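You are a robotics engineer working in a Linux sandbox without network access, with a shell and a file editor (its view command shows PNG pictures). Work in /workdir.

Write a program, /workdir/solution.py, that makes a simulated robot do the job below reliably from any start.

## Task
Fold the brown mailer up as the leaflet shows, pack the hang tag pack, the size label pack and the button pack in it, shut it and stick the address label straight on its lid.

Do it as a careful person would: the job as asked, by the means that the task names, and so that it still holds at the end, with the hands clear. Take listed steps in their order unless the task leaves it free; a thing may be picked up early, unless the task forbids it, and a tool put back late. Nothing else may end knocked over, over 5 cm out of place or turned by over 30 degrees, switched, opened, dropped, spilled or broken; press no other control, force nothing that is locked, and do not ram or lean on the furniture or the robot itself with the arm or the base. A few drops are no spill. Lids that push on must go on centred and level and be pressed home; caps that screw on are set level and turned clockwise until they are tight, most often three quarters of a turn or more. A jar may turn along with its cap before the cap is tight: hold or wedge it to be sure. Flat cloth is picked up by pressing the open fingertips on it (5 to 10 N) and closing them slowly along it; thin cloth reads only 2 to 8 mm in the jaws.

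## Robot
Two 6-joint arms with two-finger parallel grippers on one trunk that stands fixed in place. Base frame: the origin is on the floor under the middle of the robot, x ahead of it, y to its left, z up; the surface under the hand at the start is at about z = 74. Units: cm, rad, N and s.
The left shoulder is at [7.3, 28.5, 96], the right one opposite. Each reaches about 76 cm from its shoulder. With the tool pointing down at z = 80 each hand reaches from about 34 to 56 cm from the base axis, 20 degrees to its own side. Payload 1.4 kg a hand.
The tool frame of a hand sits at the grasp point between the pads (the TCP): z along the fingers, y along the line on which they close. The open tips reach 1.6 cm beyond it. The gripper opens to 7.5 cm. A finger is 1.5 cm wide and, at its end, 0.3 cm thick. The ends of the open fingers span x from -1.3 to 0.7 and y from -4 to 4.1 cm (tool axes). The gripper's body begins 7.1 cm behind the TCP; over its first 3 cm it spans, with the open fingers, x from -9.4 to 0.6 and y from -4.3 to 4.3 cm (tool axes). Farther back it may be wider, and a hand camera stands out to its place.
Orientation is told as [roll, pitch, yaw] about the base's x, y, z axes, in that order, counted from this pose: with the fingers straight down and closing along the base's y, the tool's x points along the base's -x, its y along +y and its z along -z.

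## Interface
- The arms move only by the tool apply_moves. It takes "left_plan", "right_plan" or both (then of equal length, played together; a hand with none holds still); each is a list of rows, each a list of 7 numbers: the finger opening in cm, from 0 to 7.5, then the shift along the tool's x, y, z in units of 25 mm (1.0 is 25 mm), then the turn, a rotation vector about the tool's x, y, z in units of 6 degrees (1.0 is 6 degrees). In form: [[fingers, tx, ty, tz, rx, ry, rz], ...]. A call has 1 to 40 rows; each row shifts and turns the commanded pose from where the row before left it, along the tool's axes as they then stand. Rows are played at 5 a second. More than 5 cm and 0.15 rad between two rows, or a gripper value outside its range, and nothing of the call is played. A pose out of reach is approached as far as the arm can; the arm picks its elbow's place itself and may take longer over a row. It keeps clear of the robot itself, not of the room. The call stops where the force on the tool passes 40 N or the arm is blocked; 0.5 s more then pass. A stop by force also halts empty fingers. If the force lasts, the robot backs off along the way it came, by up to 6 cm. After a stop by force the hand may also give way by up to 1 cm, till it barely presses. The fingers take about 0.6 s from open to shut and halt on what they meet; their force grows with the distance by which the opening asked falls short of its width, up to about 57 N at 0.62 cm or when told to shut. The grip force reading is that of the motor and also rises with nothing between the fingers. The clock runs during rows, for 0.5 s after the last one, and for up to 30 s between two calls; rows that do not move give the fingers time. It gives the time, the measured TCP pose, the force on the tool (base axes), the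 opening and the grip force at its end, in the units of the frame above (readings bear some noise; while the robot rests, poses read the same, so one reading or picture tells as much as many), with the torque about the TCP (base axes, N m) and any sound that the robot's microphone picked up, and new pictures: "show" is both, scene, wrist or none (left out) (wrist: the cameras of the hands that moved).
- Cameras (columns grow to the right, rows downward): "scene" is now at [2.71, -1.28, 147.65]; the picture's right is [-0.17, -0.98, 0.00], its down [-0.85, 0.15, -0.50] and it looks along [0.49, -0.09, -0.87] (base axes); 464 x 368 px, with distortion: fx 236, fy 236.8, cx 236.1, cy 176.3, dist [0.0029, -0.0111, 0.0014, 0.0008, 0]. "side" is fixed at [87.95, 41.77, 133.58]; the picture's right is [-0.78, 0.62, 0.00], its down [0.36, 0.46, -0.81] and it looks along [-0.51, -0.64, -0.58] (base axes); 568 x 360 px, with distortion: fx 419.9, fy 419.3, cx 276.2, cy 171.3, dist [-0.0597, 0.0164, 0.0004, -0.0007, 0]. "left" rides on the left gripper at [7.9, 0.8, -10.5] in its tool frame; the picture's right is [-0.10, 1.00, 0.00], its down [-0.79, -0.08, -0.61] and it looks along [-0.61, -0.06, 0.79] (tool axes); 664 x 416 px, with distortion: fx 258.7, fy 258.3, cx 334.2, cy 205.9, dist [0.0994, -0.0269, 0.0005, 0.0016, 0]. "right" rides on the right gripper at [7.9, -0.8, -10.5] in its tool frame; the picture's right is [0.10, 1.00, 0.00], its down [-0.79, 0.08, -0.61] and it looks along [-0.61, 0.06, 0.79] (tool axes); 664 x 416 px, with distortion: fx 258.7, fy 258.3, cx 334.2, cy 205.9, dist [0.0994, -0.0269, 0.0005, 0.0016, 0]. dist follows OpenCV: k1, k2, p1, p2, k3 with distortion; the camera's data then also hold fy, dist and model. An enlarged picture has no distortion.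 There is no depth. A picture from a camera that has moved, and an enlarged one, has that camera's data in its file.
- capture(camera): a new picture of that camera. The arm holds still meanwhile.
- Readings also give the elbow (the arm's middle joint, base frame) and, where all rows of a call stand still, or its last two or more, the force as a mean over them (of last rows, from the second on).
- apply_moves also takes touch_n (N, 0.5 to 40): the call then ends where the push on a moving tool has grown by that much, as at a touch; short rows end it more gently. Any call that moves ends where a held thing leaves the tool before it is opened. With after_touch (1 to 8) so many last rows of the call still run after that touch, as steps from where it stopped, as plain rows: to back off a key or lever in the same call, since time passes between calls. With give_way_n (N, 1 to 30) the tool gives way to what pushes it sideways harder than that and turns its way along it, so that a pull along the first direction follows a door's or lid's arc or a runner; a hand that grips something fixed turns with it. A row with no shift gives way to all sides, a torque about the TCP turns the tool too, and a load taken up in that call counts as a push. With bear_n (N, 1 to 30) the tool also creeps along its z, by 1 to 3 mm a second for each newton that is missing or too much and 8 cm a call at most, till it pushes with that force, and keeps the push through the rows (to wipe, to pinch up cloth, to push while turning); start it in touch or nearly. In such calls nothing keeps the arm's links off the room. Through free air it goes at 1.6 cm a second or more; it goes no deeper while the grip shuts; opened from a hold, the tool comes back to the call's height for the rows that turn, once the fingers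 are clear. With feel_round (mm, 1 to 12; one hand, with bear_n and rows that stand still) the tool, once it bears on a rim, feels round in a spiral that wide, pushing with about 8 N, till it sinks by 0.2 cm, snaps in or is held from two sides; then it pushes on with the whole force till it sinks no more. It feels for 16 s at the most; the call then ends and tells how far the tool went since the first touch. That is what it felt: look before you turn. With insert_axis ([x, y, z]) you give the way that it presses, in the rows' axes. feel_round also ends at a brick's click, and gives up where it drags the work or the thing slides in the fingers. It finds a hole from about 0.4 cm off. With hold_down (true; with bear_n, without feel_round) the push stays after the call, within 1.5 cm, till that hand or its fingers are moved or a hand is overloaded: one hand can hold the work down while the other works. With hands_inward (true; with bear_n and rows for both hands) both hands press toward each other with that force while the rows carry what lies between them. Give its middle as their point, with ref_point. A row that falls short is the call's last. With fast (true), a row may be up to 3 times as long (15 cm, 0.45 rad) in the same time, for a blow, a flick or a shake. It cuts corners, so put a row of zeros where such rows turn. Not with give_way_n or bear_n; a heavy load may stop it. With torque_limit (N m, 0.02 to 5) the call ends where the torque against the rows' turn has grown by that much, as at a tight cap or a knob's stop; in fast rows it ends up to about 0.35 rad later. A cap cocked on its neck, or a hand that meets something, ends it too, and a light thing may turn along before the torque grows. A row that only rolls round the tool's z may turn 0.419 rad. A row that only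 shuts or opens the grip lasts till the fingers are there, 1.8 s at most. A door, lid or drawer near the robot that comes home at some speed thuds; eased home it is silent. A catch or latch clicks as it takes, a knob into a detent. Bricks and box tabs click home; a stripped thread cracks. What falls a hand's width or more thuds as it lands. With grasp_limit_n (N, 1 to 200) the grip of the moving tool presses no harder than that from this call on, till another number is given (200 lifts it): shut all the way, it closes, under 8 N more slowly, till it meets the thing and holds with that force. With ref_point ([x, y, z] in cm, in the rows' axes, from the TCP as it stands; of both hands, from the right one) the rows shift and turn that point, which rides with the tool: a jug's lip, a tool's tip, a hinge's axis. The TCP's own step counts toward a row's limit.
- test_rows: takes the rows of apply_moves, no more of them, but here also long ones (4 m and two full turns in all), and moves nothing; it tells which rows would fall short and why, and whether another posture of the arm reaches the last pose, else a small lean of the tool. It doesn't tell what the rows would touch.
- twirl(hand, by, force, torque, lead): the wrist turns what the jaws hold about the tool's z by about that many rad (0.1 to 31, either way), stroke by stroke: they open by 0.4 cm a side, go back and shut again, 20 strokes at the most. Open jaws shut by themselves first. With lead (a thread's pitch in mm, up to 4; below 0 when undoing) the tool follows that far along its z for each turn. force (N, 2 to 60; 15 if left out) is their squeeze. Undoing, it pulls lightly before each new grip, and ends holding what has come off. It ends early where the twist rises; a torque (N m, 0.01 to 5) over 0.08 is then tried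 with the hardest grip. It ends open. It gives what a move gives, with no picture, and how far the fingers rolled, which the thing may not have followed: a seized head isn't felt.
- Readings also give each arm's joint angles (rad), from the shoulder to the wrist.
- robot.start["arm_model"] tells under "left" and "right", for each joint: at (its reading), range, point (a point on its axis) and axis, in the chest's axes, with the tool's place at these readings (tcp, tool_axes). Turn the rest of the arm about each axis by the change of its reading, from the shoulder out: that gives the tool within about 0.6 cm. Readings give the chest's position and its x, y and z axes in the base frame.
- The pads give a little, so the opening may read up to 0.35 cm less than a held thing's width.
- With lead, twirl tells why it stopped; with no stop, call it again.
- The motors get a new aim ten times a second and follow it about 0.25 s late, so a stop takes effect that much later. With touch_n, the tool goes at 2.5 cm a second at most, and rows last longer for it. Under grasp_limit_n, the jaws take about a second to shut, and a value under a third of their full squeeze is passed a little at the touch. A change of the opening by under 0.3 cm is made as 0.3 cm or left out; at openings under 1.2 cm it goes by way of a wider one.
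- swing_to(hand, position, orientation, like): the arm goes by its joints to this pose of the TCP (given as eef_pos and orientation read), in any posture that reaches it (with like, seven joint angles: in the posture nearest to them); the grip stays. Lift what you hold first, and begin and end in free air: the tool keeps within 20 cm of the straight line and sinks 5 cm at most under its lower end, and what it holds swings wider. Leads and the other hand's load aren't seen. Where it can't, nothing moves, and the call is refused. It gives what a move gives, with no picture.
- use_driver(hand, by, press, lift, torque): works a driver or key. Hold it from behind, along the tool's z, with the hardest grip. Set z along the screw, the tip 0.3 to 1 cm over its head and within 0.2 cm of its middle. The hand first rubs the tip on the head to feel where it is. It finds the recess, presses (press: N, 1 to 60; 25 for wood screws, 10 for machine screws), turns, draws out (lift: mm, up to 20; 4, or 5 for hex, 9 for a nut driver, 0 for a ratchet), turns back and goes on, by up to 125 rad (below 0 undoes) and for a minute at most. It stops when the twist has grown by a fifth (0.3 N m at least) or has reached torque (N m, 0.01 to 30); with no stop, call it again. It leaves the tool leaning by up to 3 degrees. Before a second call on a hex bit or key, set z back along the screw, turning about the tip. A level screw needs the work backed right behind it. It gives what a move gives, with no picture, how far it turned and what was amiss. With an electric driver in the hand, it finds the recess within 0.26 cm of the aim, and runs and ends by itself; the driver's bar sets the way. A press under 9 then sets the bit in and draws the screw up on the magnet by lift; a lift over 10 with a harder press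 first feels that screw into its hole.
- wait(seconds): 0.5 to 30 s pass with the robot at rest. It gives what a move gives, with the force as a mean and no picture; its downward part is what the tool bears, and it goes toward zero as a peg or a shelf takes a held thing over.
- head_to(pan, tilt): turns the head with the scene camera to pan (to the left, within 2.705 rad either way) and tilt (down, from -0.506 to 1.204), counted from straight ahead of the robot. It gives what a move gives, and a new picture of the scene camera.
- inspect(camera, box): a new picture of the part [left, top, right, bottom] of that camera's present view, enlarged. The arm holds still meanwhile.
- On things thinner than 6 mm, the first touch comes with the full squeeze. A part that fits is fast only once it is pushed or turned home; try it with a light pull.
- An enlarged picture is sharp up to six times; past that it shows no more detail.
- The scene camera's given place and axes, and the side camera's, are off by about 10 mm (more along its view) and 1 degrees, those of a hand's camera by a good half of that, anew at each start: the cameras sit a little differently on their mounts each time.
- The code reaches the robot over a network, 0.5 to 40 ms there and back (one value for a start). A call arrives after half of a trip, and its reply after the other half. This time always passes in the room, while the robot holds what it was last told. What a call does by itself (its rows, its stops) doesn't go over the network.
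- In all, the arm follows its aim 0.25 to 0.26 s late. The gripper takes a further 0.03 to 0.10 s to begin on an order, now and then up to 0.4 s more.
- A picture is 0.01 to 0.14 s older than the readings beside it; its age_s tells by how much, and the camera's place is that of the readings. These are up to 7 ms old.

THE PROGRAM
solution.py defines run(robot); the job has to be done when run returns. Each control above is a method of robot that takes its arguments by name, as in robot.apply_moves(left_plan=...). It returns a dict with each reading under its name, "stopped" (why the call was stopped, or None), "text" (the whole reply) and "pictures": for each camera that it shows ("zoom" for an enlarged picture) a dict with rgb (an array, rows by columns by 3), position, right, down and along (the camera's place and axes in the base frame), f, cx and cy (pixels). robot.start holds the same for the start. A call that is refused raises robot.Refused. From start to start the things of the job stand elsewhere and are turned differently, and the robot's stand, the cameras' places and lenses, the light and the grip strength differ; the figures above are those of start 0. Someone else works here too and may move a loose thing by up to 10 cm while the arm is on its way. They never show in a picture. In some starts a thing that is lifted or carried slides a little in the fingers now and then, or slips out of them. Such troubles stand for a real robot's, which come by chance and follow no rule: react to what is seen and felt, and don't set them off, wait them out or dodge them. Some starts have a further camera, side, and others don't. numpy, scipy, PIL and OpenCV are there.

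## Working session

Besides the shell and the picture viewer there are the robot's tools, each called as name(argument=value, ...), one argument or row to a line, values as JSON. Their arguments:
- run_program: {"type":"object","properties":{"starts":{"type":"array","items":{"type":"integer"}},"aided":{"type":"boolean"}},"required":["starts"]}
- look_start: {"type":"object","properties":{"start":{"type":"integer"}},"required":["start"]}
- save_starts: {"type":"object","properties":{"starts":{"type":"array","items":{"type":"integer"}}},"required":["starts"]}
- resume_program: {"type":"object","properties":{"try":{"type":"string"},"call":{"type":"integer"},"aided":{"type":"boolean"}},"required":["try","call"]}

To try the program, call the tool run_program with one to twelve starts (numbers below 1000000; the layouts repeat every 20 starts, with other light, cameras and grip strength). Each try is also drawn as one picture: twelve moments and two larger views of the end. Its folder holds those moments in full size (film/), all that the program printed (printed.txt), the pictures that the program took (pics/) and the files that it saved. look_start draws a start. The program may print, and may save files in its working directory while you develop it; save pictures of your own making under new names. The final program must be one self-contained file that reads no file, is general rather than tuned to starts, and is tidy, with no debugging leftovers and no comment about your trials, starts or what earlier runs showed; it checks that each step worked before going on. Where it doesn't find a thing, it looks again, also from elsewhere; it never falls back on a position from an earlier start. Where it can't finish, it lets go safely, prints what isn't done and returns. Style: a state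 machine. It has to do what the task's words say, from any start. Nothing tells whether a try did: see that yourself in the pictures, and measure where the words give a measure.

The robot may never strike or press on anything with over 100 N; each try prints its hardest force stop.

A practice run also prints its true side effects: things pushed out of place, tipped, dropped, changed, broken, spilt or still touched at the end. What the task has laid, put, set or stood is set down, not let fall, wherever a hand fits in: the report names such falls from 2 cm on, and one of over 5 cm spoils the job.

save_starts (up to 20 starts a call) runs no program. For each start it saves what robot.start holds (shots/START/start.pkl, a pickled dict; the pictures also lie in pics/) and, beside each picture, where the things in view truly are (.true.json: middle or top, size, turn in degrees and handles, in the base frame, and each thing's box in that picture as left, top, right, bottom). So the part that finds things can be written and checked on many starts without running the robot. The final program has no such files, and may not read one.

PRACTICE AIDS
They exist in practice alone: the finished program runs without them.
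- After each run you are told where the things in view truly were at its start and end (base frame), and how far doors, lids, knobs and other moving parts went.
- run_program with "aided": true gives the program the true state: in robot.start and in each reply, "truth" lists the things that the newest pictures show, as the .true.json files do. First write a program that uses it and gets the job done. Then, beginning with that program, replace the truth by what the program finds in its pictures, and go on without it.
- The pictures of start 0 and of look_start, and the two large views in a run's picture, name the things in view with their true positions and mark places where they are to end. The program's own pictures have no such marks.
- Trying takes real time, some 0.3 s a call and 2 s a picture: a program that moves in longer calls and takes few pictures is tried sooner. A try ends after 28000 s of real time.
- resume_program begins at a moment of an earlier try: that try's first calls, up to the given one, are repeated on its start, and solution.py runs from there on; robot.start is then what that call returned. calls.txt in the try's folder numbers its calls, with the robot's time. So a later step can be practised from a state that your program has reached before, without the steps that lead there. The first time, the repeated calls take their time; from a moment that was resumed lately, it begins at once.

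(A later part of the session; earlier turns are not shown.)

```bash
cd /workdir; cut -c1-220 runs/132_start176/log.txt
```

```text
RESUME 557 827.3 827.3
- 557 roll_wall right
  TR 561 roll_wall0 ro=38.0 rt=-0.3 ri=52.4 box [40.2 -5.1] -1 0 | r g=1.60 gf=0 tip=[  2.82 -15.52   7.41] f=[ 2.  1. -2.] read=[-0. -0.  0.]
        goal tip [  2.91 -15.47   7.32] asked g 1.60 lag 0.1
  TR 563 roll_wall ro=50.3 rt=1.7 ri=69.4 box [40.2 -5.1] -1 0 | r g=4.84 gf=0 tip=[  2.95 -13.3    8.1 ] f=[ 1.  1. -1.] read=[-0. -1.  2.]
        goal tip [  2.91 -13.26   7.97] asked g 4.80 lag 0.1
  TR 565 roll_wall ro=54.4 rt=3.7 ri=84.8 box [40.2 -5.1] -1 0 | r g=7.25 gf=0 tip=[  2.97 -11.07   7.33] f=[ 1.  1. -1.] read=[ 1. -0.  2.]
        goal tip [  2.91 -11.01   7.23] asked g 7.20 lag 0.1
  TR 567 roll_wall ro=54.2 rt=3.4 ri=89.6 box [40.3 -5.1] -1 0 | r g=7.50 gf=0 tip=[ 2.92 -8.35  6.05] f=[ 1.  2. -1.] read=[-2. -2. -0.]
        goal tip [ 2.91 -7.96  6.28] asked g 7.50 lag 0.4
  TR 569 roll_wall1 ro=46.6 rt=2.3 ri=109.2 box [40.2 -4.7] -2 0 | r g=6.13 gf=7 tip=[ 2.61 -7.65  3.88] f=[-1.  1. -1.] read=[-2. -3.  0.]
        goal tip [ 2.91 -6.97  4.82] asked g 6.00 lag 1.1
  TR 571 roll_wall2 ro=74.0 rt=1.4 ri=113.2 box [40.4 -5. ] -1 0 | r g=6.02 gf=52 tip=[ 2.72 -6.79  2.85] f=[-2. -3.  2.] read=[-0. -1.  0.]
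        goal tip [ 2.91 -8.34  2.86] asked g 1.50 lag 1.5
PRINT While locking the side walls: the right wall does not fold between the fingers
- 571 recover
  LOOK 580 t=848 [40.1 -4.7] -5  | pred base=0 front=78 back=87 lid=-0 | front=80 back=87 tuck=5 lfe=85 lbe=84 lo=36 li=34 rfe=87 rbe=85 ro=40 ri=66 | share 0.73
- 580 roll_wall right
  TR 584 roll_wall0 ro=40.8 rt=1.6 ri=65.5 box [40.  -4.8] -4 0 | r g=1.57 gf=0 tip=[  2.91 -14.27   7.63] f=[ 2.  2. -2.] read=[-1. -1.  3.]
        goal tip [  2.91 -14.2    7.43] asked g 1.60 lag 0.2
  TR 586 roll_wall ro=54.9 rt=2.7 ri=77.8 box [40.  -4.8] -4 0 | r g=4.76 gf=0 tip=[  3.11 -12.16   7.65] f=[ 1.  1. -0.] read=[-0. -0.  1.]
        goal tip [  2.91 -12.07   7.41] asked g 4.80 lag 0.3
  TR 588 roll_wall ro=55.7 rt=5.0 ri=95.4 box [40.  -4.8] -4 0 | r g=7.17 gf=0 tip=[  2.97 -10.22   6.41] f=[ 1.  2. -2.] read=[-0. -0.  2.]
        goal tip [  2.91 -10.11   6.26] asked g 7.20 lag 0.2
  TR 590 roll_wall ro=69.4 rt=5.9 ri=101.0 box [40.  -4.8] -4 0 | r g=7.45 gf=0 tip=[ 3.01 -7.81  5.14] f=[ 1.  1. -1.] read=[-0. -2. -1.]
        goal tip [ 2.91 -7.63  5.13] asked g 7.50 lag 0.2
  TR 592 roll_wall1 ro=80.2 rt=6.1 ri=107.2 box [39.9 -4.7] -4 0 | r g=6.02 gf=4 tip=[ 2.78 -6.91  4.75] f=[ 1.  1. -2.] read=[ 1. -2. -0.]
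        goal tip [ 2.91 -6.97  4.82] asked g 6.00 lag 0.2
  TR 594 roll_wall2 ro=91.4 rt=-3.7 ri=116.8 box [41.3 -4.4] 2 0 | r g=2.44 gf=52 tip=[ 5.08 -6.57  6.28] f=[  5.   1. -12.] read=[ -8. -11.  15.]
        goal tip [ 2.91 -8.34  2.86] asked g 1.50 lag 4.2
  TR 596 roll_wall3 ro=91.3 rt=-2.5 ri=116.7 box [41.4 -4.2] 2 0 | r g=2.44 gf=53 tip=[ 4.94 -6.63  5.51] f=[  9.   1. -22.] read=[-11.  -9.  25.]
        goal tip [ 2.7  -8.45  1.9 ] asked g 1.30 lag 4.4
  TR 600 press4 ro=90.2 rt=9.5 ri=124.3 box [41.6 -4.2] 2 0 | r g=1.29 gf=2 tip=[ 5.98 -7.1   6.86] f=[-0. -1. -3.] read=[-1. -1.  4.]
        goal tip [ 5.72 -7.26  6.69] asked g 1.30 lag 0.3
  TR 603 press4 ro=90.4 rt=22.2 ri=131.1 box [41.6 -4.2] 2 0 | r g=1.37 gf=7 tip=[ 5.48 -7.34  5.47] f=[  2.  -2. -21.] read=[-4.  0. 21.]
        goal tip [ 5.7  -7.2   5.95] asked g 1.30 lag 0.6
  TR 607 press4 ro=90.5 rt=55.8 ri=122.2 box [41.6 -4.2] 2 0 | r g=1.46 gf=11 tip=[ 5.59 -7.62  3.58] f=[ -3.  -2. -19.] read=[ 1. -1. 21.]
        goal tip [ 5.31 -7.39  4.2 ] asked g 1.30 lag 0.7
   STOP 608 stopped in row 7 (right hand): the held thing left the tool; the commanded pose is now the measured one
  TR 612 press4 ro=90.4 rt=59.3 ri=120.2 box [41.5 -4.3] 1 0 | r g=1.40 gf=8 tip=[ 5.6  -7.56  3.2 ] f=[ 0. -1. -2.] read=[-1. -1.  4.]
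        goal tip [ 5.67 -7.81  3.34] asked g 1.30 lag 0.3
  TR 615 press4 ro=90.4 rt=60.6 ri=119.0 box [41.4 -4.3] 1 0 | r g=1.48 gf=13 tip=[ 4.92 -7.62  1.54] f=[ -1.  -3. -16.] read=[ 1. -3. 20.]
        goal tip [ 5.28 -7.65  2.58] asked g 1.30 lag 1.1
   STOP 621 stopped in row 3 (right hand): the held thing left the tool; the commanded pose is now the measured one
   STOP 633 stopped in row 3 (right hand): the held thing left the tool; the commanded pose is now the measured one
   SOUND 636 heard: click, click
   seat right True calls 40 4/15 4/6 4/4 20/14 26/22 28/23 28/23 28/21 4/3 4/4 4/4 20/15 26/21 30/27 30/32 28/33 25/29 25/28 26/26 28/29 8/17 8/14 8/13 20/25 23/28 25/32 24/31 23/29 23/29 24/26 27/31 26/31
  LOOK 643 t=922 [40.1 -5.1] -4  | pred ro=90 rt=85 ri=95 | front=88 back=88 tuck=3 lfe=84 lbe=82 lo=32 li=34 rfe=90 rbe=90 ro=90 rt=82 ri=101 rw=3 | share 0.77
- 646 pinch_wall right
  LOOK 656 t=938 [40.  -5.1] -3  | pred back=87 | front=88 back=88 tuck=2 lfe=84 lbe=83 lo=33 li=35 rfe=90 rbe=90 ro=90 rt=78 ri=102 | share 0.78
- 656 roll_wall left
  TR 660 roll_wall0 lo=34.0 lt=0.9 li=33.8 box [40.  -5.1] -4 0 | l g=1.57 gf=0 tip=[ 2.84 16.88  6.31] f=[-1.  1.  1.] read=[ 1. -0. -2.]
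        goal tip [ 2.91 16.81  6.54] asked g 1.60 lag 0.2
  TR 662 roll_wall lo=59.8 lt=1.2 li=34.1 box [40.  -5.1] -4 0 | l g=4.82 gf=0 tip=[ 2.76 14.32  7.86] f=[ 1. -1. -0.] read=[-2.  1.  0.]
        goal tip [ 2.91 14.27  7.98] asked g 4.80 lag 0.2
  TR 664 roll_wall lo=79.4 lt=2.8 li=38.8 box [40.  -5.1] -4 0 | l g=7.22 gf=0 tip=[ 2.66 11.51  7.23] f=[ 1. -1. -1.] read=[-1.  2.  1.]
        goal tip [ 2.91 11.51  7.44] asked g 7.20 lag 0.3
  TR 666 roll_wall lo=90.4 lt=7.8 li=55.8 box [40.  -5.1] -4 0 | l g=7.50 gf=0 tip=[2.99 8.13 6.29] f=[ 1. -2. -2.] read=[-1.  1.  3.]
        goal tip [2.91 7.96 6.28] asked g 7.50 lag 0.2
  TR 668 roll_wall1 lo=90.4 lt=12.1 li=94.6 box [40.  -5.1] -4 0 | l g=6.02 gf=0 tip=[2.86 7.   4.73] f=[ 0. -1. -3.] read=[ 0. -0.  3.]
        goal tip [2.91 6.97 4.82] asked g 6.00 lag 0.1
  TR 670 roll_wall2 lo=90.4 lt=40.1 li=128.0 box [40.  -5.1] -3 0 | l g=1.60 gf=5 tip=[2.72 7.91 3.04] f=[ 2. -1. -3.] read=[ 0.  2. -0.]
        goal tip [2.91 8.34 2.86] asked g 1.50 lag 0.5
   STOP 671 stopped in row 5 (left hand): the held thing left the tool; the commanded pose is now the measured one
  TR 673 roll_wall3 lo=90.4 lt=53.0 li=122.3 box [40.1 -5.1] -3 0 | l g=1.23 gf=2 tip=[2.84 8.28 1.9 ] f=[ 0.  1. -9.] read=[ 1. -2. 14.]
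        goal tip [2.7  8.45 1.9 ] asked g 1.30 lag 0.2
  TR 677 press4 lo=90.4 lt=56.8 li=121.4 box [40.1 -5.1] -3 0 | l g=1.29 gf=5 tip=[2.87 8.45 1.96] f=[-1.  2. -1.] read=[-1.  1.  3.]
        goal tip [2.89 8.89 2.07] asked g 1.30 lag 0.4
   SOUND 679 heard: click, click
  TR 680 press4 lo=90.4 lt=80.1 li=100.2 box [40.1 -5.1] -3 0 | l g=1.26 gf=4 tip=[2.44 8.69 1.2 ] f=[  2.   2. -19.] read=[-0.  0. 24.]
        goal tip [2.66 8.66 1.61] asked g 1.30 lag 0.5
   seat left True calls 7 4/4 4/1 4/3 20/20 25/24
  LOOK 687 t=969 [40.1 -5.2] -3  | pred lo=90 lt=85 li=95 | front=89 back=89 lfe=90 lbe=90 lo=90 lt=78 li=101 lw=3 rfe=90 rbe=90 ro=90 rt=78 ri=103 | share 0.81
  LOOK 696 t=980 [40.1 -5.2] -4  | pred  | front=89 back=87 lfe=90 lbe=90 lo=90 lt=78 li=101 rfe=90 rbe=90 ro=90 rt=76 ri=103 | share 0.94
PRINT Gave up exp. Not done: packing the packs; folding the lid's wings; shutting the lid; sticking the label on; pressing the label down
label in box frame [12.34 33.99  7.5 ] 19.0 0
END PACKS 696 979.7
```

```bash
cd /workdir && ls && wc -l p*.py
```

```text
Z.pkl
__pycache__
aid.py
b.sh
bounds.py
chk.py
ck2.py
clr.py
clr2.py
design.py
dev.py
dry.py
e1.py
e2.py
e3.py
e4.py
e5.py
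e6.py
ed.py
gen.py
geom.py
kin.py
lg.py
lg2.py
lib.py
mk.sh
mon.py
off.py
old
outl.pkl
p1_core.py
p2_see.py
p2b_track.py
p3_bench.py
p4_fold.py
p5_job.py
pics
poses.py
runs
s12.py
shots
sil.py
sl.sh
solution.py
start0
t.py
t1.py
t10.py
t11.py
t12.py
t13.py
t14.py
t15.py
t16.py
t17.py
t18.py
t19.py
t2.py
t20.py
t21.py
t22.py
t23.py
t3.py
t4.py
t5.py
t6.py
t7.py
t8.py
t9.py
tab.py
topv.py
v
v0.py
v1.py
x.py
x2.py
x_flat.py
x_gather.py
x_roll.py
xfull.py
xp.py
   380 p1_core.py
   404 p2_see.py
   195 p2b_track.py
   295 p3_bench.py
   494 p4_fold.py
   583 p5_job.py
     1 poses.py
  2352 total
```

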